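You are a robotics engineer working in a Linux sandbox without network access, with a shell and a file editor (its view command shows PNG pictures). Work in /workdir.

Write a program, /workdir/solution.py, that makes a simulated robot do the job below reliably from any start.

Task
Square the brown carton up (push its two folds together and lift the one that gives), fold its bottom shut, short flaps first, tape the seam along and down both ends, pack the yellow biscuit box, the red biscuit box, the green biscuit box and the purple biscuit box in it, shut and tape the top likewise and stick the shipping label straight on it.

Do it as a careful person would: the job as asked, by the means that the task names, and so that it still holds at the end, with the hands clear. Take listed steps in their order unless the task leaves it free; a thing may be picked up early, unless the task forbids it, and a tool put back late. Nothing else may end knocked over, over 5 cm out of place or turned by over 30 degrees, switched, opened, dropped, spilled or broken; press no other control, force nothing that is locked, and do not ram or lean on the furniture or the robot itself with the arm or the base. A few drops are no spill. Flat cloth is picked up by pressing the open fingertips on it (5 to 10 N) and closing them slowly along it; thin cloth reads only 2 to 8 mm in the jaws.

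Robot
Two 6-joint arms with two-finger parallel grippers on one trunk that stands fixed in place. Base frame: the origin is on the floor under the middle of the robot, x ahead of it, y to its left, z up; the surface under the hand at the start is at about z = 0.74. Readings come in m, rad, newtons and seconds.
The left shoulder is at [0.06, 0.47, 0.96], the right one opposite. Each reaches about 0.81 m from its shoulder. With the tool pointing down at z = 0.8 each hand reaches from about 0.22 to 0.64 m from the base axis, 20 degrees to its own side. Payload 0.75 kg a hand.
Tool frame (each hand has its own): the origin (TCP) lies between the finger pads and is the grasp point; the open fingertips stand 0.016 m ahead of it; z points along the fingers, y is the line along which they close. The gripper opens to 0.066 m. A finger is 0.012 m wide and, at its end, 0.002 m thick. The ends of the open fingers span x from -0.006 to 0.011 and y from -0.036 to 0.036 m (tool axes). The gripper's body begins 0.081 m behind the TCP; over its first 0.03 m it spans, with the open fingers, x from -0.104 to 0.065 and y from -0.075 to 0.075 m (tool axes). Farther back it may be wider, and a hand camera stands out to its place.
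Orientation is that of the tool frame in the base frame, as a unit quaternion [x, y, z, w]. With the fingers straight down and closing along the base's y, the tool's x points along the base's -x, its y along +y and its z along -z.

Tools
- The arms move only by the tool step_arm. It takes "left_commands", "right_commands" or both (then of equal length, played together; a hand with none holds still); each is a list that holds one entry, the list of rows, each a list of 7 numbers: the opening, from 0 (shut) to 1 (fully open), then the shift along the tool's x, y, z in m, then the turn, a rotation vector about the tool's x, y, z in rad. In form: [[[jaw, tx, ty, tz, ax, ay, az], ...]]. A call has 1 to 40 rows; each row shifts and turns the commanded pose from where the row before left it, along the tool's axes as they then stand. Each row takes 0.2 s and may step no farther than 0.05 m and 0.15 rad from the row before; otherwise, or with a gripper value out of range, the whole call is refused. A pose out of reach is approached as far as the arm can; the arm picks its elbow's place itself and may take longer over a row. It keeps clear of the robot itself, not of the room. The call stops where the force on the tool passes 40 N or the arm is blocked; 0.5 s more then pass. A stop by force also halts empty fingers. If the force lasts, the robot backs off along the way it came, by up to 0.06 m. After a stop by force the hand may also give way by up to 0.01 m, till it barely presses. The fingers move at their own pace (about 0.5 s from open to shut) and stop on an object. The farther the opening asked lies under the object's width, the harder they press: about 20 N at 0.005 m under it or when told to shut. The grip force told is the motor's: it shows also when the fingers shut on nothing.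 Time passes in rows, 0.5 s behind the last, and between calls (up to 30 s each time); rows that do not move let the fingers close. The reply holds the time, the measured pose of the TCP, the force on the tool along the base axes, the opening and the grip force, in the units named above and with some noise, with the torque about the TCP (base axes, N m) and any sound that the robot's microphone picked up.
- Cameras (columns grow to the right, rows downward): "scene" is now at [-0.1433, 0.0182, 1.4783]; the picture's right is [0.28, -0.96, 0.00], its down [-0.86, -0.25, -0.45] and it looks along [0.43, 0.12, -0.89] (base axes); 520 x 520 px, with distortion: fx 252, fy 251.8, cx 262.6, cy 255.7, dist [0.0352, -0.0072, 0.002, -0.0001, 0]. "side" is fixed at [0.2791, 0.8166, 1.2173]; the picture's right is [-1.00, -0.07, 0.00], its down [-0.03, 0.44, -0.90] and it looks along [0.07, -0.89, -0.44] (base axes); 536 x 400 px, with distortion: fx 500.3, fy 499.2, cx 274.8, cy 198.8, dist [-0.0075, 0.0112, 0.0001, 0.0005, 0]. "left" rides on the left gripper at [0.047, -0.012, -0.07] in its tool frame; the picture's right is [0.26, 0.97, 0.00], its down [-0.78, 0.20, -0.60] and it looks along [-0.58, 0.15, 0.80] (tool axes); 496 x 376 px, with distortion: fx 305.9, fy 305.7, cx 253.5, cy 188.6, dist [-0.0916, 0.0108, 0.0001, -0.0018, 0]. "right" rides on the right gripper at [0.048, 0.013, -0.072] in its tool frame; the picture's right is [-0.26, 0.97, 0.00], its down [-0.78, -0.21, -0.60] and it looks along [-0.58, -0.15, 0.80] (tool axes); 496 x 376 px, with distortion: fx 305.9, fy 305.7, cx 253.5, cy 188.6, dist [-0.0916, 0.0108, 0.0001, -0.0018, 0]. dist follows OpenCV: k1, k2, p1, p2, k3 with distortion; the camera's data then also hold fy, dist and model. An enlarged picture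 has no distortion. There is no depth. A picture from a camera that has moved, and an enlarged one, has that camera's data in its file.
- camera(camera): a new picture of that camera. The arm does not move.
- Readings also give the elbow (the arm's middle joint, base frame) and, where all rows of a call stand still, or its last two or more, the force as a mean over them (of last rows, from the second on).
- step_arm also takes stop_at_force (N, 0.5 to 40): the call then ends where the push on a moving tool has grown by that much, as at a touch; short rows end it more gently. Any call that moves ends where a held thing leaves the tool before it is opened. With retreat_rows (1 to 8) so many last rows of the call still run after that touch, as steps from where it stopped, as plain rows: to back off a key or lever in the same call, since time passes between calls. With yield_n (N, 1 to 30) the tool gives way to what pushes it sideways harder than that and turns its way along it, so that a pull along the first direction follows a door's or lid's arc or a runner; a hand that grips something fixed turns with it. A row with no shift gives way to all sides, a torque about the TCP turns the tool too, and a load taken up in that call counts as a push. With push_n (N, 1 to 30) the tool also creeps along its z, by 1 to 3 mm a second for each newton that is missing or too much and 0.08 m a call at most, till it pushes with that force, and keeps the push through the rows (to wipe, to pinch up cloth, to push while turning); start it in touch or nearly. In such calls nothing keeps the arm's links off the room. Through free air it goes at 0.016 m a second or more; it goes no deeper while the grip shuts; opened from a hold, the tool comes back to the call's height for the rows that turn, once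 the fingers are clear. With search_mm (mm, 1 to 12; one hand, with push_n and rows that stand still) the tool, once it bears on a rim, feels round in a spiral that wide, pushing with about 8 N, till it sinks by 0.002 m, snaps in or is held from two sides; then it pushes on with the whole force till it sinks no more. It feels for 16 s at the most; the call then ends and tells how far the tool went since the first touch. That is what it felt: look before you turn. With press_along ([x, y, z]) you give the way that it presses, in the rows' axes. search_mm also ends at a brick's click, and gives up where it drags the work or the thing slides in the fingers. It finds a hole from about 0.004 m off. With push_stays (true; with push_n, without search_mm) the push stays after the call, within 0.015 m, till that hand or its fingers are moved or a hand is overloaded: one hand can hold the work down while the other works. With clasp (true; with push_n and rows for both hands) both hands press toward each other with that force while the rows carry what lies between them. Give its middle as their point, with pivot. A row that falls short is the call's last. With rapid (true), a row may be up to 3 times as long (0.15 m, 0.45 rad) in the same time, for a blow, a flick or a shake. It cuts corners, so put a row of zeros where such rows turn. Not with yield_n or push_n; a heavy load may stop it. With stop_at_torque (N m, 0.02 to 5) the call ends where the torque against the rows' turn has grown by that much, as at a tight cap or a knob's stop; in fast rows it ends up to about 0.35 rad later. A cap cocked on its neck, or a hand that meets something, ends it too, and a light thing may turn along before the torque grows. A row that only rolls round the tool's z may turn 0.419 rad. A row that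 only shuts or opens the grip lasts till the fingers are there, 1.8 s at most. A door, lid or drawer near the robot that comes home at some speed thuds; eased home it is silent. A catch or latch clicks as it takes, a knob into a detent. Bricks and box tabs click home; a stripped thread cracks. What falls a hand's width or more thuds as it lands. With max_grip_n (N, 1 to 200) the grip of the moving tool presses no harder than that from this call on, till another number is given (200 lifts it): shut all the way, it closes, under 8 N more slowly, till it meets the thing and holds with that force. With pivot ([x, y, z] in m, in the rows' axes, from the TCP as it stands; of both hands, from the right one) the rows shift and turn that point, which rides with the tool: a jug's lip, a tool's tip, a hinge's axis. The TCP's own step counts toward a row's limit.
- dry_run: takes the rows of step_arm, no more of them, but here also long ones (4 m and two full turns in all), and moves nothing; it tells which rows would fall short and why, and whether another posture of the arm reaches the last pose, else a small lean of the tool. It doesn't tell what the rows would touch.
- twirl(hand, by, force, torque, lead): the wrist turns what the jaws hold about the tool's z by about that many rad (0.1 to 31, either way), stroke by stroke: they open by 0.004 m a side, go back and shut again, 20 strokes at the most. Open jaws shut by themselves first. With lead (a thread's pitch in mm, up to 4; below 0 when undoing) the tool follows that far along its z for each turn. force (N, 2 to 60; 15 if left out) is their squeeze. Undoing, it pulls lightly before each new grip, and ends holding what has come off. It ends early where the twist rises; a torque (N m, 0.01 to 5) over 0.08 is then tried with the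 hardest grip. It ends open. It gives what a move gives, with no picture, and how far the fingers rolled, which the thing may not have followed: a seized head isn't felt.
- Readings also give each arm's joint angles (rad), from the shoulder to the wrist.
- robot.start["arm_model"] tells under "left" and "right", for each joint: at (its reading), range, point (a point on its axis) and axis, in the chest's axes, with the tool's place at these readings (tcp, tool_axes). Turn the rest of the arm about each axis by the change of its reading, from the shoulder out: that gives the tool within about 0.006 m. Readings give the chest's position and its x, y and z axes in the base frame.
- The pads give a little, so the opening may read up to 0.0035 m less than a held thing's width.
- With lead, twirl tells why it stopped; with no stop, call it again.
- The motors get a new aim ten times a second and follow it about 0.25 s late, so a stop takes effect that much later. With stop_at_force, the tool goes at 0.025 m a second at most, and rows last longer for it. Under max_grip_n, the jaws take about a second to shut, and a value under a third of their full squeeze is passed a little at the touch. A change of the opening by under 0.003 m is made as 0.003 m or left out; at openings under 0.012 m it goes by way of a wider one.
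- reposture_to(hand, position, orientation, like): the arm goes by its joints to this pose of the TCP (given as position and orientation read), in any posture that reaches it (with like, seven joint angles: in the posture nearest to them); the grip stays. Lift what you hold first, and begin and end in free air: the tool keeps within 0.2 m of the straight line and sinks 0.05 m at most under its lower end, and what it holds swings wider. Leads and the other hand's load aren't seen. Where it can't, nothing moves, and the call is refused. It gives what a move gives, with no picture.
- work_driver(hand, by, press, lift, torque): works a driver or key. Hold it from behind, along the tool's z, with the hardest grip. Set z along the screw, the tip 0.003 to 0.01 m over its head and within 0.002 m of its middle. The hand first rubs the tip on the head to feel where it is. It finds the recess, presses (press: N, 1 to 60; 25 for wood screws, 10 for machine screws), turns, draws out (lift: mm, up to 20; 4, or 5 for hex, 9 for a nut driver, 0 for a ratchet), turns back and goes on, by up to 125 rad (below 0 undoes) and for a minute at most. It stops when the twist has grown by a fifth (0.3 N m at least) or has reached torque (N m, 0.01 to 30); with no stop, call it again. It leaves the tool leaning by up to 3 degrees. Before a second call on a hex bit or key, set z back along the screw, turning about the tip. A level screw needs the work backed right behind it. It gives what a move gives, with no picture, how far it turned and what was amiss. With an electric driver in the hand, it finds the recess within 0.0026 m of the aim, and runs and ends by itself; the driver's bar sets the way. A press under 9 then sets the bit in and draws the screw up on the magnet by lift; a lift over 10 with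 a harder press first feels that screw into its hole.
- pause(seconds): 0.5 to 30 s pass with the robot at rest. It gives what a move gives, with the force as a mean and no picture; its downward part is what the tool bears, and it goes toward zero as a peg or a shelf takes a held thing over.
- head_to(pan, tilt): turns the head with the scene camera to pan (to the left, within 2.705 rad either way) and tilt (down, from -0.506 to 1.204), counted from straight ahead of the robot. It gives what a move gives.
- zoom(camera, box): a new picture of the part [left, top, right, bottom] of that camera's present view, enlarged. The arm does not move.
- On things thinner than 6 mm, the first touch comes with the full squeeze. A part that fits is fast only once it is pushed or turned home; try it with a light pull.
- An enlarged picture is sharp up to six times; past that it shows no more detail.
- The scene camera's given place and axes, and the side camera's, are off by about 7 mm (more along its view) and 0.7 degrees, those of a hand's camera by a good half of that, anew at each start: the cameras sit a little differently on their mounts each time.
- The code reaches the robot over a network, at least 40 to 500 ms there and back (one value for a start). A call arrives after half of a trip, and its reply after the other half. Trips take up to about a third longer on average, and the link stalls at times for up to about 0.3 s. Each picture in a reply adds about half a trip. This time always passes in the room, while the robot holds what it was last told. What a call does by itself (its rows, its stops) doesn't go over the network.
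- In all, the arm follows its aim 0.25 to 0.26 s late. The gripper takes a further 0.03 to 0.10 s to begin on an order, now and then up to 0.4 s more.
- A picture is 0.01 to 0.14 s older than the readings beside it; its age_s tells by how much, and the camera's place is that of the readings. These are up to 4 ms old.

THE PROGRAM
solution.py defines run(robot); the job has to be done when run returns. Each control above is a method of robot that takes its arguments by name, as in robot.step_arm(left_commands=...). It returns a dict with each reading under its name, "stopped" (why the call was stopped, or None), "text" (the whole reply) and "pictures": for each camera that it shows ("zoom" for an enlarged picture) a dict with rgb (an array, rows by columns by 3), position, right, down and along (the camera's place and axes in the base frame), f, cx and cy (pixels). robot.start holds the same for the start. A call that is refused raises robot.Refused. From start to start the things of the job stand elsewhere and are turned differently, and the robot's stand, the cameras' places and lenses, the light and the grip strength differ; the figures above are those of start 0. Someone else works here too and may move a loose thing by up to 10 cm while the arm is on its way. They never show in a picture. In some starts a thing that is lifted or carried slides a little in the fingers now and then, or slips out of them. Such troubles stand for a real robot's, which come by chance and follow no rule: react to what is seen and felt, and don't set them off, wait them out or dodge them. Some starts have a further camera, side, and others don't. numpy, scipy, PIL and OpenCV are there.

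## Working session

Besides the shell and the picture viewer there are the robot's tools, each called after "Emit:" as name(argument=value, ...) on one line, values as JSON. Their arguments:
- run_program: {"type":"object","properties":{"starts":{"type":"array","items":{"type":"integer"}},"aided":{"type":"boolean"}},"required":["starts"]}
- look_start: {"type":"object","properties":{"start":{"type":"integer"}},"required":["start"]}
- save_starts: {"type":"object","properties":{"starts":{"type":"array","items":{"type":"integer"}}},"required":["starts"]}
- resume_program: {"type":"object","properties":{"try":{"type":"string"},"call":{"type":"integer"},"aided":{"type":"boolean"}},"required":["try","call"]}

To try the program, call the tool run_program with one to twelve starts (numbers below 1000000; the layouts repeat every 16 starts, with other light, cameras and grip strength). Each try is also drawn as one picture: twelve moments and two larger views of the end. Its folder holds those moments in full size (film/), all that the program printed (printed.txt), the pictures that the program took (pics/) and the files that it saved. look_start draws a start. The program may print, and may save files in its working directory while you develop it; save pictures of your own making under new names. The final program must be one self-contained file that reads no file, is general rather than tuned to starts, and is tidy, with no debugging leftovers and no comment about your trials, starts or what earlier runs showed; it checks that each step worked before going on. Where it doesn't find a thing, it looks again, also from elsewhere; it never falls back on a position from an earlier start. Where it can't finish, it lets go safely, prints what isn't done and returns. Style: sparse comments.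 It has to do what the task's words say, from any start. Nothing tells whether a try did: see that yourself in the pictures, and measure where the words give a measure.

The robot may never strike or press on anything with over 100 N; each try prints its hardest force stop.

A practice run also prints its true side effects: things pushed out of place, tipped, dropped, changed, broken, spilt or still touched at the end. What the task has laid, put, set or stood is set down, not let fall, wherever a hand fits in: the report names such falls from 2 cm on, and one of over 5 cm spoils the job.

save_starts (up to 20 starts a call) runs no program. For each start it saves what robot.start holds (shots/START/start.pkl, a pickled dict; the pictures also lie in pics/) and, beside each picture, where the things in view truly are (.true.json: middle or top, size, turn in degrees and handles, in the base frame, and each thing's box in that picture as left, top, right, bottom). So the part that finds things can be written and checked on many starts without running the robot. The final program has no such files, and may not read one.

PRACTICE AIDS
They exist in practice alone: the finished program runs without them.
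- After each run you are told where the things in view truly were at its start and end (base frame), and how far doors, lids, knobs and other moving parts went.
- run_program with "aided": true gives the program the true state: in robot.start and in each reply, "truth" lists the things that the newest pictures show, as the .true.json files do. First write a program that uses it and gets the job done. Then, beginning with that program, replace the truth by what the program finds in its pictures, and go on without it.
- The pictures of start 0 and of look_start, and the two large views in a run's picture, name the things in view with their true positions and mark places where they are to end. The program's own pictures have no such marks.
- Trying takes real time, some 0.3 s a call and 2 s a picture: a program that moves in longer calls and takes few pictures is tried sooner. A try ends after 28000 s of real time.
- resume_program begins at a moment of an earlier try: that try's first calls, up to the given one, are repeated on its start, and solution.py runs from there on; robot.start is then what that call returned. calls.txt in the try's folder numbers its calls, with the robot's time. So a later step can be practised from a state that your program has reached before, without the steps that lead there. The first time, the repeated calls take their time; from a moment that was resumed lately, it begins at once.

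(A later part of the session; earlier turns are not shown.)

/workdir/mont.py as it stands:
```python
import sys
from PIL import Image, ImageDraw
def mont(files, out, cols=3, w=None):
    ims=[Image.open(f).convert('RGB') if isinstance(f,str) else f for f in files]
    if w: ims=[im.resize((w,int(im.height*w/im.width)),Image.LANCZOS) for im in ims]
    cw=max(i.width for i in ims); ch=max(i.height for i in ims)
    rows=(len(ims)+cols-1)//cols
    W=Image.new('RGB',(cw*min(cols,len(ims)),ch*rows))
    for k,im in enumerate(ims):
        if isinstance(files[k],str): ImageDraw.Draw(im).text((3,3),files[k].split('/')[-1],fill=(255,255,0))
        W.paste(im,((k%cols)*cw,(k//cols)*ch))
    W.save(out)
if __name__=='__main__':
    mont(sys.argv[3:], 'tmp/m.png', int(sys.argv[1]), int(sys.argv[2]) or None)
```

```bash
cd /workdir && cat src/core.py
```

```text
import copy
import math
from contextlib import suppress
from functools import cache, cached_property
from itertools import islice, product
from math import acos, atan2, degrees, hypot, pi

import cv2
import numpy as np
from scipy.optimize import least_squares
from scipy.spatial.transform import Rotation as Rot

TABLE = 0.74
TIP = 0.016
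HANDS = ("left", "right")
SIGNS = (("left", 1), ("right", -1))
OTHER = {"left": "right", "right": "left"}
X, Y, Z = np.eye(3)
IDENTITY = np.eye(4)
# The carton: half its inner length and width, the height of its walls and of its flaps.
LONG, WIDE, WALL, FLAP = 0.1, 0.067, 0.091, 0.068
BISCUITS = ("yellow", "red", "green", "purple")
BOX = np.array([0.08, 0.05, 0.033])
ROLLER = np.array([0.2345, -0.0335, 0])


class Failed(Exception):
    pass


def unit(v):
    v = np.asarray(v, float)
    return v / np.linalg.norm(v)


def turn(axis, deg):
    return rotation(np.radians(deg) * axis)


def rotation(vector):
    return cv2.Rodrigues(np.array(vector, float))[0]


def wrap(deg, period=360.0):
    return (deg + period / 2) % period - period / 2


def steps(first, last, step):
    return np.arange(first, last + step / 2, step)


def ranked(cost, *options):
    return sorted(product(*options), key=lambda choice: cost(*choice))


def frame(R=None, p=(0, 0, 0)):
    T = IDENTITY.copy()
    if R is not None:
        T[:3, :3] = R
    T[:3, 3] = p
    return T


def inv(T):
    return frame(T[:3, :3].T, -T[:3, :3].T @ T[:3, 3])


def at(T, p):
    return np.asarray(p, float) @ T[:3, :3].T + T[:3, 3]


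def shifted(T, d):
    return frame(T[:3, :3], T[:3, 3] + d)


def sin(deg):
    return math.sin(math.radians(deg))


def cos(deg):
    return math.cos(math.radians(deg))


def flat(x, y, z, yaw):
    return frame(turn(Z, yaw), [x, y, z])


def yaw_of(T):
    return np.degrees(np.arctan2(T[1, 0], T[0, 0]))


def place_of(T):
    return [*T[:2, 3], yaw_of(T)]


def rotvec(R):
    return cv2.Rodrigues(np.ascontiguousarray(R))[0].ravel()


def aim(z, y):
    """Tool axes with the fingers along z, closing along y."""
    z = unit(z)
    y = unit(np.asarray(y, float) - z * (z @ y))
    return np.column_stack([np.cross(y, z), y, z])


def tip_at(p, R, side=0.0):
    """Tool pose that puts the fingertips at p."""
    return frame(R, np.asarray(p, float) - R @ [0, side, TIP])


def blend(A, B, s):
    R = A[:3, :3] @ rotation(s * rotvec(A[:3, :3].T @ B[:3, :3]))
    return frame(R, A[:3, 3] + s * (B[:3, 3] - A[:3, 3]))


DOWN = aim(-Z, Y)
PARK = {"left": frame(DOWN, [0.27, 0.5, 1.06]), "right": frame(DOWN, [0.27, -0.52, 1.06])}
SHOULDER = {"left": np.array([0.06, 0.47, 0.96]), "right": np.array([0.06, -0.47, 0.96])}
UPPER, FORE, WRIST, CROOK = np.hypot(0.3, 0.06), 0.3, 0.1997, np.arctan2(0.06, 0.3)
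STIFFNESS = np.array([85, 250, 220, 65, 130, 10])
LIMITS = np.array([[-3.054, 3.054], [-1.815, 1.221], [0.035, 3.106], [-3.054, 3.054], [-1.832, 2.199], [-3.054, 3.054]])
# How each arm truly differs from what its readings assume: at its base, in its joints' zeros and at its tool.
FAULTLESS = np.eye(4), np.zeros(6), np.eye(4)
FAULTS = dict.fromkeys(HANDS, FAULTLESS)


def postures(hand, T):
    """The sets of six joint angles that give a tool pose, limits aside."""
    s = 1.0 if hand == "right" else -1.0
    base, zero, tool = FAULTS[hand]
    T = inv(base) @ T @ inv(tool)
    x, y, z = (T[:3, 3] - WRIST * T[:3, 2] - SHOULDER[hand]).tolist()
    head, r, d = atan2(y, x), hypot(x, y), hypot(x, y, z)
    if not abs(UPPER - FORE) < d < UPPER + FORE:
        return []
    lean = atan2(r, z) - acos((UPPER ** 2 + d * d - FORE ** 2) / (2 * UPPER * d))
    down, out = UPPER * cos(degrees(lean)) - z, r - UPPER * sin(degrees(lean))
    axes = np.array([[-down * x, -down * y, -out * r], [-y * FORE, x * FORE, 0], [out * x, out * y, -down * r]]) / (r * FORE)
    M = (axes @ T[:3, :3]).tolist()
    bend, a, b = acos(max(-1, min(1, M[2][2]))), atan2(M[1][2], M[0][2]), atan2(M[2][1], -M[2][0])
    arm = s * head, lean - CROOK, atan2(down, out) + pi / 2 - lean + CROOK
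    return list(wrap(np.array([(*arm, s * a, bend, s * b), (*arm, s * (a + pi), -bend, s * (b + pi))]) - zero, 2 * pi))


def joints_for(hand, T, near):
    """The posture for T that follows on from near, or None."""
    options = [near + wrap(q - near, 2 * np.pi) for q in postures(hand, T)]
    return min(options, key=lambda q: np.abs(q - near)[3:].sum(), default=None)


def pose_for(hand, q, faults=None):
    s = 1.0 if hand == "right" else -1.0
    base, zero, tool = faults or FAULTS[hand]
    head, lean, elbow, roll, pitch, spin = np.degrees(q + zero) * [s, 1, 1, s, 1, s]
    upper = turn(Z, head) @ turn(Y, lean)
    fore = upper @ turn(Y, elbow)
    R = fore @ turn(Z, roll) @ turn(Y, pitch) @ turn(Z, spin)
    return base @ frame(R, SHOULDER[hand] + upper @ [0.06, 0, 0.3] + FORE * fore[:, 2] + WRIST * R[:, 2]) @ tool


def yielding(hand, q, force):
    """How far the joints' aim has to lead for the fingertips to push with this force."""
    tips = [at(pose_for(hand, q + d), [0, 0, TIP]) for d in np.vstack([np.zeros(6), 1e-4 * np.eye(6)])]
    return (np.array(tips[1:]) - tips[0]) @ force / (1e-4 * STIFFNESS)


def slack(q):
    return -1.0 if q is None else min((q - LIMITS[:, 0]).min(), (LIMITS[:, 1] - q).min())


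def between(A, B, step=0.02, swing=0.1):
    n = max(np.linalg.norm(B[:3, 3] - A[:3, 3]) / step, np.linalg.norm(rotvec(A[:3, :3].T @ B[:3, :3])) / swing)
    n = max(1, int(np.ceil(n - 1e-6)))
    return [blend(A, B, (k + 1) / n) for k in range(n)]


def margin(hand, path, q):
    """How far a path stays from the joint limits and a straight wrist, and its last posture."""
    worst = 1.0
    for A, B in zip(path[:1] + path, path):
        for T in between(A, B, 0.03, 0.15):
            last, q = q, joints_for(hand, T, q)
            if q is None or worst < 0:
                return -1.0, last
            worst = min(worst, slack(q), abs(q[4]) - 0.12, 0.6 - np.abs(q - last).max())
    return worst, q


def best_posture(hand, path):
    """The posture to begin a path in, and the margin that it keeps."""
    rated = [(margin(hand, path, q)[0], q) for q in postures(hand, path[0])]
    return max(rated, key=lambda r: min(r[0], 0.25) - 0.02 * abs(r[1][3]), default=(-1.0, None))


class Arm:
    """One arm's aim, and the lead that its command needs to overcome joint friction."""

    def __init__(self, hand):
        self.hand, self.jaw = hand, 1.0
        self.band = np.array([[-6, -18, -4, -6, -5, -6], [6, 6, 12, 6, 4, 6]]) * 1e-3

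    def rebase(self, pose, q, told=None):
        self.goal, self.cmd = pose, told
        self.q, self.lead, self.push = q, np.zeros(6), np.zeros(3)

    def command(self, T, q=None, push=None):
        q = joints_for(self.hand, T, self.q) if q is None else q
        self.lead = np.clip(self.lead + 6 * (q - self.q), *self.band)
        self.push = self.push if push is None else push
        lead = self.lead + (yielding(self.hand, q, self.push) if self.push.any() else 0)
        last, self.goal, self.q, self.cmd = self.cmd, T, q, pose_for(self.hand, q + lead, FAULTLESS)
        D = inv(last) @ self.cmd
        over = max(np.linalg.norm(D[:3, 3]) / 0.0495, np.linalg.norm(rotvec(D[:3, :3])) / 0.1485)
        if over > 1:
            self.cmd = blend(last, self.cmd, 1 / over)
            D = inv(last) @ self.cmd
        return [float(v) for v in (self.jaw, *D[:3, 3], *rotvec(D[:3, :3]))]

    def learn(self, measured, retry):
        miss = wrap(self.q - joints_for(self.hand, measured, self.q), 2 * np.pi)
        for j, e in enumerate(np.clip(miss, -0.02, 0.02)):
            for side in (0, 1):
                if abs(self.lead[j] - self.band[side, j]) < 5e-4:
                    self.band[side, j] += e * (0.9 if retry else 0.4)
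                    self.band[1 - side, j] += 0.25 * e
                    break
            if self.band[1, j] - self.band[0, j] < 0.004:
                self.band[:, j] = self.band[:, j].mean() + np.array([-0.002, 0.002])
            if retry and abs(e) > (0.0012 if j < 3 else 0.003):
                self.lead[j] = self.band[int(e > 0), j]


class Rig:
    """The two arms, commanded by poses in the base frame."""

    floor = -0.6

    def __init__(self, robot):
        self.robot = robot
        self.reply = robot.start
        self.room, self.in_the_way = {"deck": DECK}, set()
        self.load = {h: [] for h in HANDS}
        self.arms = {h: Arm(h) for h in HANDS}
        FAULTS.update(dict.fromkeys(HANDS, FAULTLESS))
        self.rebase(*HANDS)

    def told(self, hand):
        return frame(Rot.from_quat(self.reply[hand + "_orientation"]).as_matrix(), self.reply[hand + "_position"])

    def pose(self, hand):
        q = self.joints(hand)
        return self.told(hand) @ inv(pose_for(hand, q, FAULTLESS)) @ pose_for(hand, q)

    def tip(self, hand):
        return at(self.pose(hand), [0, 0, TIP])

    def goal(self, hand):
        return self.arms[hand].goal

    def lag(self, hand):
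        return at(self.goal(hand), [0, 0, TIP]) - self.tip(hand)

    def heard(self, sound):
        return any(line.startswith("heard") and sound in line for line in self.reply["text"].split("\n"))

    def pause(self, seconds):
        self.reply = self.robot.pause(seconds=seconds)

    def joints(self, hand):
        return np.delete(np.array(self.reply[hand + "_joint angles"]), 2)

    def force(self, hand):
        return np.array(self.reply[hand + "_ft_force"])

    def opening(self, hand):
        return self.reply[hand + "_opening"]

    def check_grip(self, hand, what, least, most):
        if not least <= self.opening(hand) <= most:
            raise Failed(f"the {what} is not in the {hand} hand")

    def move(self, left=None, right=None, speed=0.2, spin=0.65, jaw=None, push=None, rest=0, **options):
        """Play both hands through their poses together; jaw and push map a hand to its new opening and force."""
        paths = {h: list(np.reshape(p, (-1, 4, 4))) for h, p in zip(HANDS, (left, right)) if p is not None}
        for h, width in (jaw or {}).items():
            self.arms[h].jaw = width
        for h in [*(jaw or {}), *(push or {})]:
            paths.setdefault(h, [self.goal(h)])
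        steps = {h: [self.goal(h)] for h in paths}
        for i in range(max(map(len, paths.values()))):
            ends = {h: (steps[h][-1], p[min(i, len(p) - 1)]) for h, p in paths.items()}
            n = max(max(np.linalg.norm(B[:3, 3] - A[:3, 3]) / min(0.2 * speed, 0.042),
                        np.linalg.norm(rotvec(A[:3, :3].T @ B[:3, :3])) / min(0.2 * spin, 0.135))
                    for A, B in ends.values())
            n = max(1, int(np.ceil(n - 1e-6)))
            for h, (A, B) in ends.items():
                steps[h] += [blend(A, B, (k + 1) / n) for k in range(n)]
        pushes = {h: (self.arms[h].push, np.array((push or {}).get(h, self.arms[h].push), float)) for h in steps}
        rise = max(int(np.linalg.norm(b - a) / 4) + 1 for a, b in pushes.values())
        steps = {h: s[1:] + s[-1:] * (rise + 1 - len(s)) for h, s in steps.items()}
        pushes = {h: list(np.linspace(a, b, len(steps[h]) + 1)[1:]) + [b] * rest for h, (a, b) in pushes.items()}
        self.play({h: s + s[-1:] * rest for h, s in steps.items()}, pushes, **options)

    def play(self, steps, pushes, **options):
        for h, s in steps.items():
            q = self.arms[h].q
            for T in s:
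                q = joints_for(h, T, q)
                if slack(q) < 0:
                    raise Failed(f"the {h} hand cannot reach {np.round(T[:3, 3], 2)}")
        for first in range(0, len(next(iter(steps.values()))), 40):
            rows = {h + "_commands": [[self.arms[h].command(T, push=f) for T, f in list(zip(s, pushes[h]))[first:first + 40]]]
                    for h, s in steps.items()}
            self.reply = self.robot.step_arm(**rows, **options)
            why = self.halted(steps)
            if why or max(np.linalg.norm(self.lag(h)) for h in steps) > 0.075:
                self.rebase(*(HANDS if self.reply["stopped"] else steps))
                raise Failed(why or "a hand was held back")

    def go(self, hand, path=None, **options):
        for name in ("jaw", "push"):
            if name in options:
                options[name] = {hand: options[name]}
        self.move(**{hand: path}, **options)

    def enter(self, hand, path):
        """Through free air to the first pose of a path, in a posture that can follow all of it."""
        path = list(np.reshape(path, (-1, 4, 4)))
        arm = self.arms[hand]
        rated = [(margin(hand, path, q)[0], q) for q in postures(hand, path[0])]
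        rated = sorted((r for r in rated if r[0] > 0), key=lambda r: 0.03 * np.abs(r[1] - arm.q).max() - min(r[0], 0.15))
        if not rated:
            raise Failed(f"the {hand} hand cannot follow its way from {np.round(path[0][:3, 3], 2)}")
        self.travel(hand, rated[0][1])

    def travel(self, hand, end):
        arm = self.arms[hand]
        shape = np.vstack([hand_points(frame(), max(arm.jaw, self.opening(hand) / 0.066)), *(b.points() for b in self.load[hand])])
        for _ in range(3):
            way = free_way(hand, arm.q, end, shape, [*self.room.values(), *self.blocks(OTHER[hand])])
            for first in range(0, len(way), 40):
                rows = [arm.command(pose_for(hand, q), q) for q in way[first:first + 40]]
                self.reply = self.robot.step_arm(**{hand + "_commands": [rows]})
                if self.halted([hand]) or np.abs(self.joints(hand) - arm.q).max() > 0.4:
                    break
            else:
                return
            self.rebase(*(HANDS if self.reply["stopped"] else [hand]))
        raise Failed(f"the {hand} arm did not get to {np.round(pose_for(hand, end)[:3, 3], 2)}")

    def parked(self, hand):
        return np.allclose(self.goal(hand), PARK[hand], atol=0.05)

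    def park(self, *hands):
        for hand in hands or HANDS:
            if not self.parked(hand):
                self.enter(hand, PARK[hand])

    def fits(self, block):
        """Announce where the carton is about to be."""
        self.room["carton"] = block

    def blocks(self, hand):
        """The room that a hand takes up, with its forearm and its load."""
        arm = self.arms[hand]
        return [*carried(arm.goal, HAND + self.load[hand]), forearm(hand, arm.q)]

    def halted(self, hands):
        """Why the last call did not end as planned, or None."""
        short = [h for h in hands if f"{h} hand out of reach" in self.reply["text"]]
        return self.reply["stopped"] or (f"the {short[0]} hand fell short" if short else None)

    def rebase(self, *hands):
        """Make the measured poses the commanded ones, here as on the robot."""
        for h in hands:
            self.arms[h].rebase(self.pose(h), self.joints(h), self.told(h))

    def settle(self, *hands, within=0.0012, tries=3):
        """In free air, trim the command until the hands stand where they were aimed."""
        for n in range(tries + 1):
            off = [h for h in hands if np.linalg.norm(self.lag(h)) > within]
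            if not off or n == tries:
                break
            for h in off:
                self.arms[h].learn(self.pose(h), retry=True)
            self.move(**{h: self.goal(h) for h in off}, rest=1)

    def place(self, left=None, right=None, within=0.0012, **options):
        self.move(left, right, rest=1, **options)
        self.settle(*[h for h, p in zip(HANDS, (left, right)) if p is not None], within=within)
```

```bash
cd /workdir && python3 mont.py 3 600 runs/086_start3/v0691_tape.jpg runs/086_start3/v0695_tape.jpg runs/086_start3/v0699_tape.jpg
```

```text
(no output)
```

View /workdir/tmp/m.png

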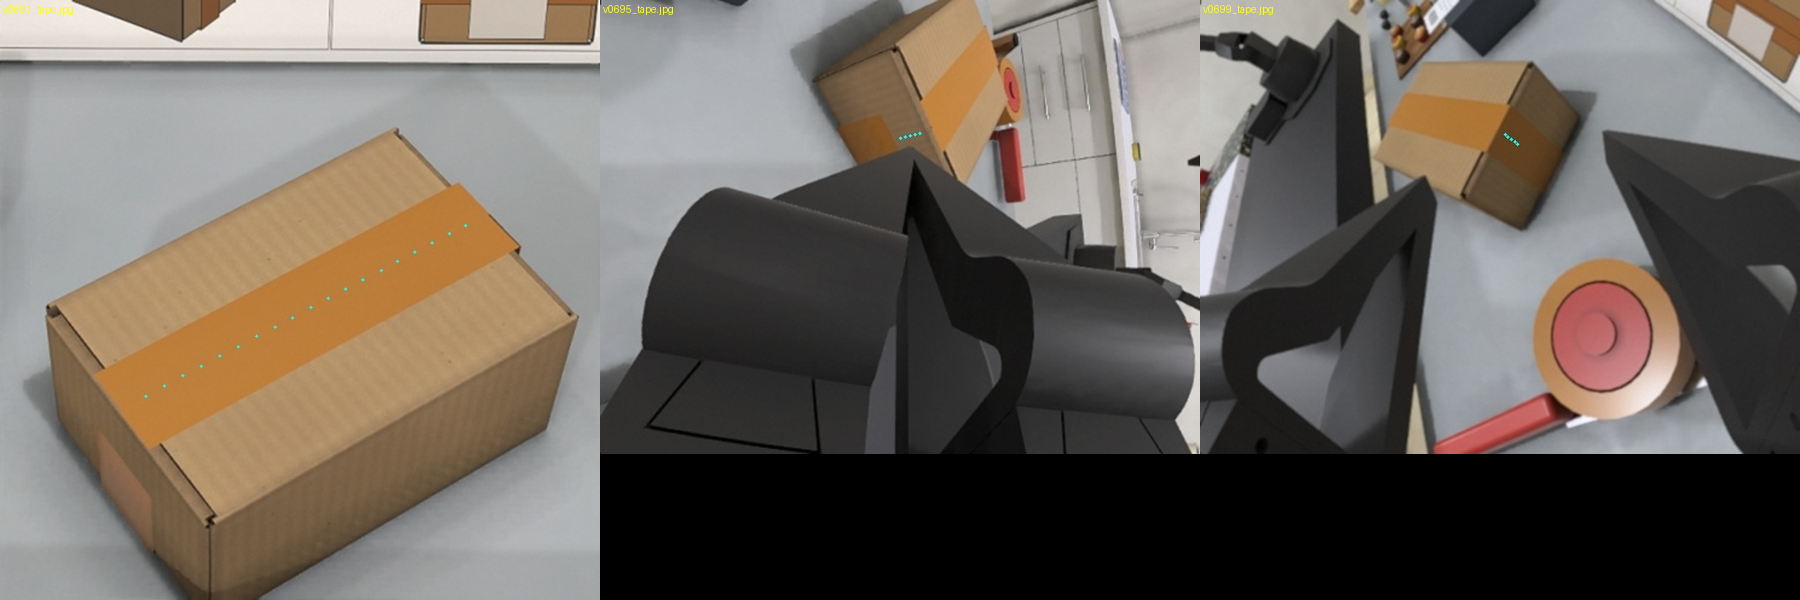

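```bash
cd /workdir && for s in 3 7 9; do echo "=== $s"; grep -n "" runs/085_start$s/log.txt | awk '/pinned/{p=1} /swung back/{p=0} p' | cut -d: -f2- | sed -e 's/ o [0-9.]* / o /' -e 's/lag \[[^]]*\] /lag /' -e 's/ 0\.[23][0-9][0-9] -\?0\.[0-9]* [0-9-]* th[0-9]*.* roller/ roller/' | cut -c1-110; done | grep -v "see carton\|rated" | head -150
```

```text
=== 3
  277 pinned: lag [-2 5 2] o 21.8 roller [-2 -158 90] lean -20
  280 held 0.65 err [-0 0 -1] psi 44
  282 held 0.64 err [2 0 -3] psi 44
  285 poised (0.145, 0.05, -20): lag [1 0 -1] o 21.8 roller [0 141 53] lean -19
  288 held 0.59 err [-1 -0 -4] psi 44
  290 poised (0.135, -0.038, -8): lag [0 -1 -0] o 21.8 roller [0 134 -33] lean -8
   292 heard: rip
  292 (0.06, -0.038, 3): lag [16 -8 -2] o 23.8 roller [-4 115 -37] lean -7
   294 heard: rip
  294 (0.06, -0.004, 3): lag [15 -7 -5] o 23.8 roller [-4 114 0] lean -7
  297 held 0.66 err [2 -0 -4] psi 43
  299 poised (0.1, 0.035, -8): lag [-1 -1 1] o 21.8 roller [-0 100 38] lean -8
   301 heard: rip
  301 (0.088, 0.012, -4): lag [4 -4 2] o 21.8 roller [-5 87 14] lean -2
   303 heard: rip, rip, rip, rip
  303 (-0.09, 0.012, -10): lag [3 -0 2] o 21.8 roller [-7 -92 14] lean -9
  305 (-0.095, 0.028, -15): lag [1 3 3] o 21.8 roller [-6 -104 29] lean -14
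  308 held 0.54 err [-1 3 2] psi 44
  311 poised (-0.135, 0.03, -80): lag [-1 -0 -1] o 21.8 roller [1 -139 29] lean -80
  314 held 0.55 err [0 2 -0] psi 44
  315 poised (-0.13, -0.006, -80): lag [-0 -1 2] o 21.8 roller [-0 -132 -9] lean -80
   317 heard: rip
  317 bear -0.115: lag [3 -6 -1] o 22.6 roller [7 -117 -22] lean -75
   319 heard: rip
  319 bear -0.108: lag [1 -2 -3] o 22.6 roller [7 -117 -25] lean -74
   321 heard: rip
  321 (np.float64(-0.10839283943410462), -0.027, -80): lag [-0 -2 2] o 23.0 roller [8 -116 -49] lean -75
   324 heard: snap
  324 (-0.2, 0.03, -55): lag [-2 4 -1] o 23.0 roller [9 -221 18] lean -50
  623 pinned: lag [-2 2 -4] o 21.8 roller [0 -151 95] lean -21
  626 held 0.64 err [-0 -2 -0] psi 43
  628 held 0.66 err [-2 1 -2] psi 43
  631 poised (0.145, 0.05, -20): lag [-1 1 -0] o 21.8 roller [1 140 52] lean -19
  634 held 0.58 err [2 1 -3] psi 43
  637 poised (0.135, -0.038, -8): lag [-0 -0 1] o 21.8 roller [-2 136 -36] lean -8
   639 heard: rip
  639 (0.06, -0.038, 3): lag [17 -8 2] o 23.8 roller [-7 115 -43] lean -7
  641 (0.06, -0.004, 3): lag [17 -10 6] o 23.4 roller [-9 114 -12] lean -6
  644 held 0.68 err [-0 1 -3] psi 42
  646 poised (0.1, 0.035, -8): lag [-0 -0 1] o 21.8 roller [-4 100 37] lean -8
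   648 heard: snap, rip
  648 (0.088, 0.012, -4): lag [1 -1 2] o 21.8 roller [-2 83 14] lean -2
   650 heard: rip, rip, rip, rip
  650 (-0.09, 0.012, -10): lag [1 -0 1] o 21.8 roller [-3 -90 14] lean -10
  652 (-0.095, 0.028, -15): lag [-2 -0 -5] o 21.8 roller [5 -99 36] lean -15
  655 held 0.53 err [-0 1 1] psi 42
  658 poised (-0.135, 0.03, -80): lag [-1 1 1] o 21.8 roller [2 -137 28] lean -80
  661 held 0.51 err [-1 1 0] psi 42
  664 poised (-0.13, -0.006, -80): lag [1 -0 -0] o 21.8 roller [-1 -132 -8] lean -80
   666 heard: rip
  666 bear -0.115: lag [2 -6 0] o 22.6 roller [7 -116 -22] lean -76
   668 heard: rip
  668 bear -0.109: lag [-1 -1 -1] o 22.6 roller [9 -116 -24] lean -75
   670 heard: rip, snap, rip
  670 (np.float64(-0.1088067336284163), -0.027, -80): lag [-1 -2 -3] o 23.0 roller [11 -117 -45] lean -75
   673 heard: snap
  673 (-0.2, 0.03, -55): lag [-0 4 4] o 23.0 roller [7 -217 16] lean -51
=== 7
  312 pinned: lag [-2 2 -1] o 21.8 roller [0 -153 93] lean -20
  315 held 0.65 err [-3 2 -1] psi 41
  317 held 0.68 err [-0 -1 -2] psi 41
  320 poised (0.145, 0.05, -20): lag [0 0 1] o 21.8 roller [1 146 52] lean -21
  323 held 0.46 err [-2 2 -2] psi 41
  326 poised (0.135, -0.038, -8): lag [1 -1 1] o 21.8 roller [-1 136 -37] lean -8
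   328 heard: rip
  328 (0.06, -0.038, 3): lag [21 -10 -1] o 23.4 roller [-6 116 -41] lean -6
   330 heard: rip
  330 (0.06, -0.004, 3): lag [20 -11 1] o 23.4 roller [-6 116 -9] lean -6
  333 held 0.63 err [-2 -1 -2] psi 39
  334 poised (0.1, 0.035, -8): lag [1 1 -0] o 21.8 roller [0 102 37] lean -9
   336 heard: rip
  336 (0.088, 0.012, -4): lag [2 -0 -0] o 21.8 roller [-2 86 14] lean -3
   338 heard: rip, rip, rip, rip
  338 (-0.09, 0.012, -10): lag [6 2 -1] o 21.8 roller [-7 -88 14] lean -10
  340 (-0.095, 0.028, -15): lag [5 4 -0] o 21.8 roller [-6 -96 30] lean -15
  343 held 0.55 err [-0 1 1] psi 39
  344 poised (-0.135, 0.03, -80): lag [-1 1 -1] o 21.8 roller [3 -137 30] lean -80
  347 held 0.55 err [2 2 -1] psi 39
  348 poised (-0.13, -0.006, -80): lag [-1 1 -0] o 21.8 roller [4 -132 -5] lean -80
   350 heard: rip
  350 bear -0.115: lag [1 -1 -4] o 21.8 roller [1 -116 -8] lean -78
   352 heard: rip
  352 (-0.115, -0.027, -80): lag [1 -3 -3] o 21.8 roller [4 -117 -34] lean -77
   355 heard: snap
  355 (-0.2, 0.03, -55): lag [0 2 -3] o 22.2 roller [6 -210 26] lean -52
  636 pinned: lag [-1 2 -4] o 21.8 roller [-1 -154 95] lean -19
  639 held 0.67 err [2 -1 -1] psi 42
  641 held 0.63 err [-2 0 -1] psi 41
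  642 poised (0.145, 0.05, -20): lag [1 0 -0] o 21.8 roller [-1 141 51] lean -19
  645 held 0.58 err [-1 -0 -2] psi 41
  646 poised (0.135, -0.038, -8): lag [-1 -1 0] o 21.8 roller [0 135 -36] lean -8
   648 heard: rip
  648 (0.06, -0.038, 3): lag [17 -13 -3] o 23.0 roller [-1 114 -38] lean -6
   650 heard: rip
  650 (0.06, -0.004, 3): lag [18 -11 -6] o 23.0 roller [-4 116 -1] lean -6
  653 held 0.67 err [-1 -0 -2] psi 41
  654 poised (0.1, 0.035, -8): lag [0 1 -0] o 21.8 roller [-2 99 38] lean -8
   656 heard: rip
  656 (0.088, 0.012, -4): lag [0 -1 0] o 21.8 roller [-1 83 14] lean -3
   658 heard: rip, rip, rip, rip
  658 (-0.09, 0.012, -10): lag [3 -1 -1] o 21.8 roller [-5 -89 15] lean -10
  660 (-0.095, 0.028, -15): lag [1 1 2] o 21.8 roller [-6 -99 28] lean -14
  663 held 0.54 err [1 1 0] psi 42
  666 poised (-0.135, 0.03, -80): lag [1 0 0] o 21.8 roller [-2 -136 28] lean -80
  669 held 0.54 err [-0 0 0] psi 41
  670 poised (-0.13, -0.006, -80): lag [-0 -0 -2] o 21.8 roller [-2 -131 -7] lean -80
   672 heard: rip
  672 bear -0.115: lag [1 -4 -1] o 21.8 roller [-2 -116 -15] lean -77
  674 bear -0.111: lag [-1 -1 -2] o 21.8 roller [-2 -115 -13] lean -78
   676 heard: rip
  676 (np.float64(-0.11126791337135848), -0.027, -80): lag [-1 -2 -3] o 21.8 roller [-1 -115 -35] lean -77
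   679 heard: snap
  679 (-0.2, 0.03, -55): lag [-0 3 0] o 21.8 roller [-1 -209 23] lean -53
=== 9
  277 pinned: lag [-2 2 -1] o 21.6 roller [0 -154 93] lean -19
  280 held 0.65 err [-3 2 -1] psi 40
  282 held 0.72 err [-2 0 -2] psi 40
  285 poised (0.145, 0.05, -20): lag [-0 1 1] o 21.6 roller [3 143 50] lean -20
  288 held 0.63 err [-1 2 -3] psi 40
  290 poised (0.135, -0.038, -8): lag [1 1 0] o 21.6 roller [1 130 -36] lean -7
   292 heard: rip
  292 (0.06, -0.038, 3): lag [21 -13 2] o 22.8 roller [-4 115 -43] lean -6
   294 heard: rip
  294 (0.06, -0.004, 3): lag [22 -12 1] o 22.8 roller [-3 115 -8] lean -6
  297 held 0.66 err [-1 -2 -3] psi 38
  298 poised (0.1, 0.035, -8): lag [1 -1 1] o 21.6 roller [1 101 36] lean -8
   300 heard: rip
  300 (0.088, 0.012, -4): lag [0 -3 1] o 21.6 roller [3 85 14] lean -3
   302 heard: rip, rip, rip, rip
  302 (-0.09, 0.012, -10): lag [3 1 -0] o 21.6 roller [-3 -91 14] lean -10
  304 (-0.095, 0.028, -15): lag [2 3 -3] o 21.6 roller [-5 -101 32] lean -14
  307 held 0.54 err [1 1 -1] psi 38
  310 poised (-0.135, 0.03, -80): lag [0 -0 -0] o 21.6 roller [-1 -136 29] lean -80
  313 held 0.55 err [1 0 -2] psi 38
  314 poised (-0.13, -0.006, -80): lag [0 -1 -1] o 21.6 roller [-4 -131 -8] lean -79
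   316 heard: rip
  316 bear -0.115: lag [1 -3 -2] o 21.8 roller [-0 -116 -13] lean -78
  318 bear -0.112: lag [0 -1 -2] o 22.1 roller [1 -116 -17] lean -77
   320 heard: rip
  320 (np.float64(-0.1119734287653713), -0.027, -80): lag [0 -2 -1] o 22.1 roller [4 -117 -41] lean -76
   323 heard: snap
  323 (-0.2, 0.03, -55): lag [2 4 -0] o 22.1 roller [1 -210 22] lean -52
  638 pinned: lag [-1 5 -7] o 21.6 roller [1 -155 98] lean -20
  641 held 0.65 err [1 -1 -1] psi 41
  643 held 0.64 err [-1 -0 -2] psi 41
  647 poised (0.145, 0.05, -20): lag [-1 -0 0] o 21.6 roller [0 147 52] lean -21
  650 held 0.60 err [-3 -1 -2] psi 41
  653 poised (0.135, -0.038, -8): lag [1 -0 0] o 21.6 roller [2 136 -37] lean -8
   655 heard: rip
```

```bash
cd /workdir && cat tmp/ed.py; cat src/room.py | sed -n 1,212p | grep -n "class Rehearsal" ; sed -n '/class Rehearsal/,$p' src/room.py; cat src/eye.py | sed -n '/^def likeness/,/^class View/p'; sed -n '/^def fit/,$p' src/eye.py; grep -n "COLOURS\|HUES" src/eye.py | head -5
```

```text
def sub(path, old, new, count=1):
    path='/workdir/src/'+path+'.py' if '/' not in path else path
    s=open(path).read(); assert old in s, (path, old); open(path,'w').write(s.replace(old,new,count))
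def between(path, a, b, new):
    path='/workdir/src/'+path+'.py' if '/' not in path else path
    s=open(path).read(); i=s.index(a); j=s.index(b,i+1) if b else len(s); open(path,'w').write(s[:i]+new+s[j:])
148:class Rehearsal(Rig):
class Rehearsal(Rig):
    """Goes through moves in thought, and rates them 1 if they leave enough room, else less."""

    def __init__(self, rig, floor):
        self.reply = rig.reply
        self.room, self.load, self.arms = dict(rig.room), dict(rig.load), copy.deepcopy(rig.arms)
        self.rating, self.floor = 1.0, floor
        self.in_the_way, self.swept = set(), [np.zeros((0, 3))]

    def rate(self, value, what):
        self.rating = min(self.rating, value)
        if self.rating <= self.floor:
            raise Failed(f"no room: {what}")

    def clear(self, P, what, spare, deck):
        self.swept.append(P[P[:, 2] < TABLE + 0.05])
        lo, hi = (P.min(0) - 0.02).tolist(), (P.max(0) + 0.02).tolist()
        for name, block in self.room.items():
            if name != "carton" and (deck or name != "deck") and block.meets(lo, hi):
                rating = block.gap(P) / (deck if name == "deck" else spare)
                if name not in BISCUITS:
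                    self.rate(rating, f"{what} and {name}")
                elif rating < 0.7:
                    self.in_the_way.add(name)

    def fits(self, block):
        flat_lying = block.half[2] < 0.01
        self.clear(block.points(), "carton", 0.008, 0 if flat_lying else 0.014)

    def play(self, steps, pushes, **options):
        rows = list(zip(*steps.values()))
        for poses in rows:
            for hand, T in zip(steps, poses):
                arm = self.arms[hand]
                change = np.abs(T - arm.goal)
                if max(change[:, 3].max() / 0.01, change.max() / 0.08) > (1e-4 if poses is rows[-1] else 1):
                    q = joints_for(hand, T, arm.q)
                    if slack(q) < 0 or np.abs(q - arm.q).max() > 0.7:
                        raise Failed(f"the {hand} hand cannot reach {np.round(T[:3, 3], 2)}")
                    self.rate(min(slack(q) / 0.05, (abs(q[4]) - 0.08) / 0.08), f"{hand} joints")
                    arm.goal, arm.q = T, q
                    self.inspect(hand)

    def inspect(self, hand):
        arm = self.arms[hand]
        body, loads = at(arm.goal, BODY), [at(arm.goal, block.points()) for block in self.load[hand]]
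        self.clear(hand_points(arm.goal, arm.jaw), f"{hand} hand", 0.012, 0.02)
        self.rate((body[:, 2].min() - TABLE) / 0.015, f"{hand} hand and table")
        for P in loads:
            self.clear(P, f"{hand} load", 0.012, 0.02)
        if np.linalg.norm(arm.goal[:3, 3] - self.goal(OTHER[hand])[:3, 3]) < 0.4:
            self.rate(gap(np.vstack([body, *loads]), self.blocks(OTHER[hand])[1:], False, 0.012) / 0.01, "the two arms")

    def travel(self, hand, end):
        self.arms[hand].rebase(pose_for(hand, end), end)
        self.inspect(hand)

    def pose(self, hand):
        return self.arms[hand].goal

    def pause(self, seconds):
        pass

    def check_grip(self, hand, what, least, most):
        pass
def likeness(rgb, colour):
    """From 0 to 1, how much of this colour each pixel is."""
    def ramp(value, width):
        return np.clip(0.5 + value / width, 0, 1)

    h, s, v = np.moveaxis(cv2.cvtColor(np.ascontiguousarray(rgb, np.float32), cv2.COLOR_RGB2HSV), -1, 0)
    if colour == "dark":
        return ramp(0.72 - v, 0.4) * ramp(0.14 - s * v, 0.06)
    if colour == "white":
        return ramp(v - 1.12, 0.25) * ramp(0.24 - s, 0.1)
    hue, width, least, most = COLOURS[colour]
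    return ramp(width - np.abs(wrap(h - hue)), 5) * ramp(s - least, 0.1) * ramp(most - s, 0.06) * ramp(v - 0.25, 0.1)


class View:
def fit(views, model, guess, doubt, screens=()):
    """The parameters that lay model(*parameters) on the pictures, and the share of its outline that was found."""
    guess, doubt = np.array(guess, float), np.array(doubt, float)
    x, rng = np.zeros(len(guess)), np.random.default_rng(0)
    for spread, starts in ((1.0, 120), (0.35, 30), (0.1, 1), (0.05, 1)):
        parts, *nudged = [model(*(guess + doubt * (x + d))) for d in np.vstack([0 * x, 0.01 * np.eye(len(x))])]
        rows = []
        for view in views:
            owner, place, uv, normal, colours = view.outline(parts, screens)
            if len(uv):
                J = np.column_stack([((view.project(edge_points(p, owner, place)) - uv) * normal).sum(1) / 0.01 for p in nudged])
                reach = int(np.clip(2.5 * spread * np.linalg.norm(J, axis=1).max(), 6, 90))
                rows.append((J, *view.steps(uv, normal, colours, reach), colours[:, 0] != colours[:, 1]))
        if sum(len(r[0]) for r in rows) < 8:
            return guess, 0.0
        J, offset, strength, outer = map(np.concatenate, zip(*rows))
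        D = spread * rng.normal(size=(starts, len(x))) * (np.arange(starts) > 0)[:, None]
        for width in np.geomspace(max(2.0, 0.3 * spread * np.median(np.linalg.norm(J, axis=1))), 1.2, 7):
            miss = offset - (D @ J.T)[..., None]
            near = strength * np.exp(-0.5 * (miss / width) ** 2)
            share = near / (near.sum(2, keepdims=True) + 0.3) / (2 * width) ** 2
            A = (J.T * share.sum(2)[:, None]) @ J + np.eye(len(x))
            D += np.linalg.solve(A, ((share * miss).sum(2) @ J - D - x)[..., None])[..., 0]
        found = (strength * np.exp(-0.5 * ((offset - (D @ J.T)[..., None]) / 1.8) ** 2)).max(2)
        best = np.argmax(found.sum(1) - 0.5 * ((D + x) ** 2).sum(1))
        x += D[best]
    return guess + doubt * x, float(found[best][outer].sum() / max(outer.sum(), 30))


def part(T, middle, size, colour=None, drum=False):
    return Block(T @ frame(None, middle), size, colour, drum)


def motion(pivot, *step):
    """A shift, and a turn about pivot by a rotation vector in degrees."""
    R = rotation(np.radians(step[3:]))
    return frame(R, pivot - R @ pivot + step[:3])


def carried(T, parts):
    return [Block(T @ b.T, 2 * b.half, b.colour, b.drum) for b in parts]


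def carton_parts(K, angle, bottom, top):
    """The carton about its middle K (x to the left wall, y to the back one, z to the top); flaps go front, right, back, left."""
    across = WIDE * np.array([-cos(angle), sin(angle), 0])
    corners = [LONG * X - across, -LONG * X - across, -LONG * X + across, LONG * X + across]
    parts = []
    for n, (a, b) in enumerate(zip(corners, corners[1:] + corners[:1])):
        along, length, hinge = unit(b - a), np.linalg.norm(b - a), WALL / 2 - 0.0035 * (n % 2)
        W = K @ frame(np.column_stack([along, np.cross(Z, along), Z]), (a + b) / 2)
        parts.append(part(W, [0, 0.0015, 0], [length, 0.003, WALL], "card"))
        for s, folds in ((-1, bottom), (1, top)):
            H = W @ frame(turn(X, s * folds[n]), [0, 0, s * hinge])
            parts.append(part(H, [0, 0.0015, s * FLAP / 2], [length - 0.004, 0.003, FLAP], "card"))
    return parts
4:COLOURS = {"card": (31, 10, 0.27, 0.57), "tape": (30, 10, 0.57, 1.1), "red": (2, 14, 0.35, 1.1),
18:    hue, width, least, most = COLOURS[colour]
```

```bash
cd /workdir && ls runs | awk -F_ '{c[$1]++} END{for(k in c) if(c[k]>3) print k, c[k]}' | sort; grep -h "see yellow\|see red\|see green\|see purple" runs/085_start*/log.txt runs/08[0-4]_start*/log.txt | head -20; ls runs/085_start7/*yellow* ; ls runs/085_start7/pics | head -30
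```

```text
080 8
081 4
  16 see yellow [0.494 0.0137 103 2] 0.38 err [-20 -5] 89
  18 see red [0.588 0.00205 96.7 0] 0.95 err [3 0] -0
  20 see green [0.581 -0.109 19 0] 0.90 err [3 -0] -0
  22 see purple [0.594 -0.204 177 0] 0.69 err [3 -1] -0
  105 see red [0.588 0.00205 96.7 0] 0.95 err [3 0] -0
  106 see green [0.581 -0.109 19 0] 0.90 err [3 -0] -0
  107 see purple [0.594 -0.204 177 0] 0.68 err [3 -1] 0
  416 see red [0.588 0.00205 96.7 0] 0.95 err [3 0] -0
  417 see green [0.581 -0.109 19 0] 0.83 err [3 -0] -0
  418 see purple [0.594 -0.204 177 0] 0.68 err [3 -1] -0
  438 see yellow [0.449 0.117 163 0] 0.00 err [4 -86] 4
  441 see red [0.588 0.00205 96.8 0] 0.95 err [3 0] -0
  442 see green [0.581 -0.109 19 0] 0.83 err [3 -0] -0
  443 see purple [0.594 -0.204 177 0] 0.68 err [3 -1] 0
  465 see red [0.588 0.00205 96.7 0] 0.95 err [3 0] -0
  466 see purple [0.594 -0.204 177 0] 0.71 err [3 -1] -0
  487 see red [0.588 0.00205 96.7 0] 0.95 err [3 0] -0
  488 see purple [0.594 -0.204 177 0] 0.71 err [3 -1] -0
  508 see red [0.588 0.00206 96.7 0] 0.95 err [3 0] -0
  509 see red [0.588 0.00205 96.7 0] 0.95 err [3 0] -0
runs/085_start7/v0016_yellow.jpg
runs/085_start7/v0036_yellow.jpg
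runs/085_start7/v0124_yellow.jpg
runs/085_start7/v0132_confirm_yellow.jpg
runs/085_start7/v0191_confirm_yellow.jpg
runs/085_start7/v0214_confirm_yellow.jpg
runs/085_start7/v0258_confirm_yellow.jpg
runs/085_start7/v0372_confirm_yellow.jpg
runs/085_start7/v0407_confirm_yellow.jpg
runs/085_start7/v0446_yellow.jpg
runs/085_start7/v0471_yellow.jpg
runs/085_start7/v0495_yellow.jpg
runs/085_start7/v0518_yellow.jpg
runs/085_start7/v0521_confirm_yellow.jpg
000_left.json
000_left.png
000_right.json
000_right.png
000_scene.json
000_scene.png
000_side.json
000_side.png
006_scene.json
006_scene.png
007_zoom.json
007_zoom.png
008_zoom.json
008_zoom.png
009_zoom.json
009_zoom.png
010_zoom.json
010_zoom.png
011_zoom.json
011_zoom.png
012_zoom.json
012_zoom.png
013_zoom.json
013_zoom.png
014_zoom.json
014_zoom.png
016_zoom.json
016_zoom.png
017_zoom.json
017_zoom.png
```

```bash
cd /workdir && python3 mont.py 3 500 runs/085_start7/v0016_yellow.jpg runs/085_start7/v0036_yellow.jpg runs/085_start7/pics/012_zoom.png runs/085_start7/pics/014_zoom.png runs/085_start7/film/$(ls runs/085_start7/film | tail -1) $(ls runs/085_start7/v*_end.jpg); head -12 runs/085_start7/log.txt; cat tmp/t.py | head -60
```

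```text
## step 0 finding the things try 0 call 0 t=0 real=0
  12 see gun [0.433 -0.378 -1.03] 0.71 err [2 -0] -0
  14 see feeder [0.49 0.14 23.1] 0.59 true [0.49, 0.141, 0.815] -67.0 0
  16 see yellow [0.494 0.0137 103 2] 0.38 err [-20 -5] 89
!! TROUBLE 16 the yellow was not found ['prepare', 'survey', 'biscuit', 'find']
## step 0 finding the things try 1 call 24 t=30 real=22
  33 see gun [0.433 -0.378 -1] 0.71 err [2 -0] -0
  34 see feeder [0.49 0.14 23.1] 0.60 true [0.49, 0.141, 0.815] -67.0 0
  44 see carton [0.326 -0.011 -6.81 2.89] 0.79 ?
  46 see board [0.65 -0.197 -8.01] 0.53 
  122 see gun [0.433 -0.378 -1.02] 0.71 err [2 -0] -0
  123 see feeder [0.49 0.14 23.1] 0.60 true [0.49, 0.141, 0.815] -67.0 0
__name__='x'; exec(open('tmp/off.py').read())
def ev(j,f,*c):
    t=j.trial(-0.6); t.rig.rate=lambda v,w,r=t.rig: (v<r.rating) and (setattr(r,'rating',v),setattr(r,'what',w))
    try: f(t,*c)
    except Failed as e: return -9,short_(str(e).split('[')[0])+''.join(str(e).partition('[')[1:]),t
    return t.rig.rating,short_(t.rig.what),t
def tab(j,f,rows,cols):
    print(' '*12,*['%-16s'%fmt(c) for c in cols])
    for r in rows: print('%-12s'%fmt(r),*['%5.2f %-10s'%(lambda e:(e[0],e[1][:10]))(ev(j,f,r,c)) for c in cols])
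def top(j,f,choices,n=4):
    res=sorted(((*ev(j,f,*c),c) for c in choices),key=lambda r:-r[0])
    for r in res[:n]: print('  %.2f'%r[0],r[1],fmt(r[3]),*r[2].rig.in_the_way)
def resume(path):
    calls,n,job,faults=pickle.load(open('/workdir/runs/'+path,'rb')); FAULTS.update(faults); return job
def grip_at(psi): return frame(aim([cos(psi), 0, sin(psi)], Y), [GRIP, 0, 0]) @ frame(None, [-0.004, 0, -0.012])
```

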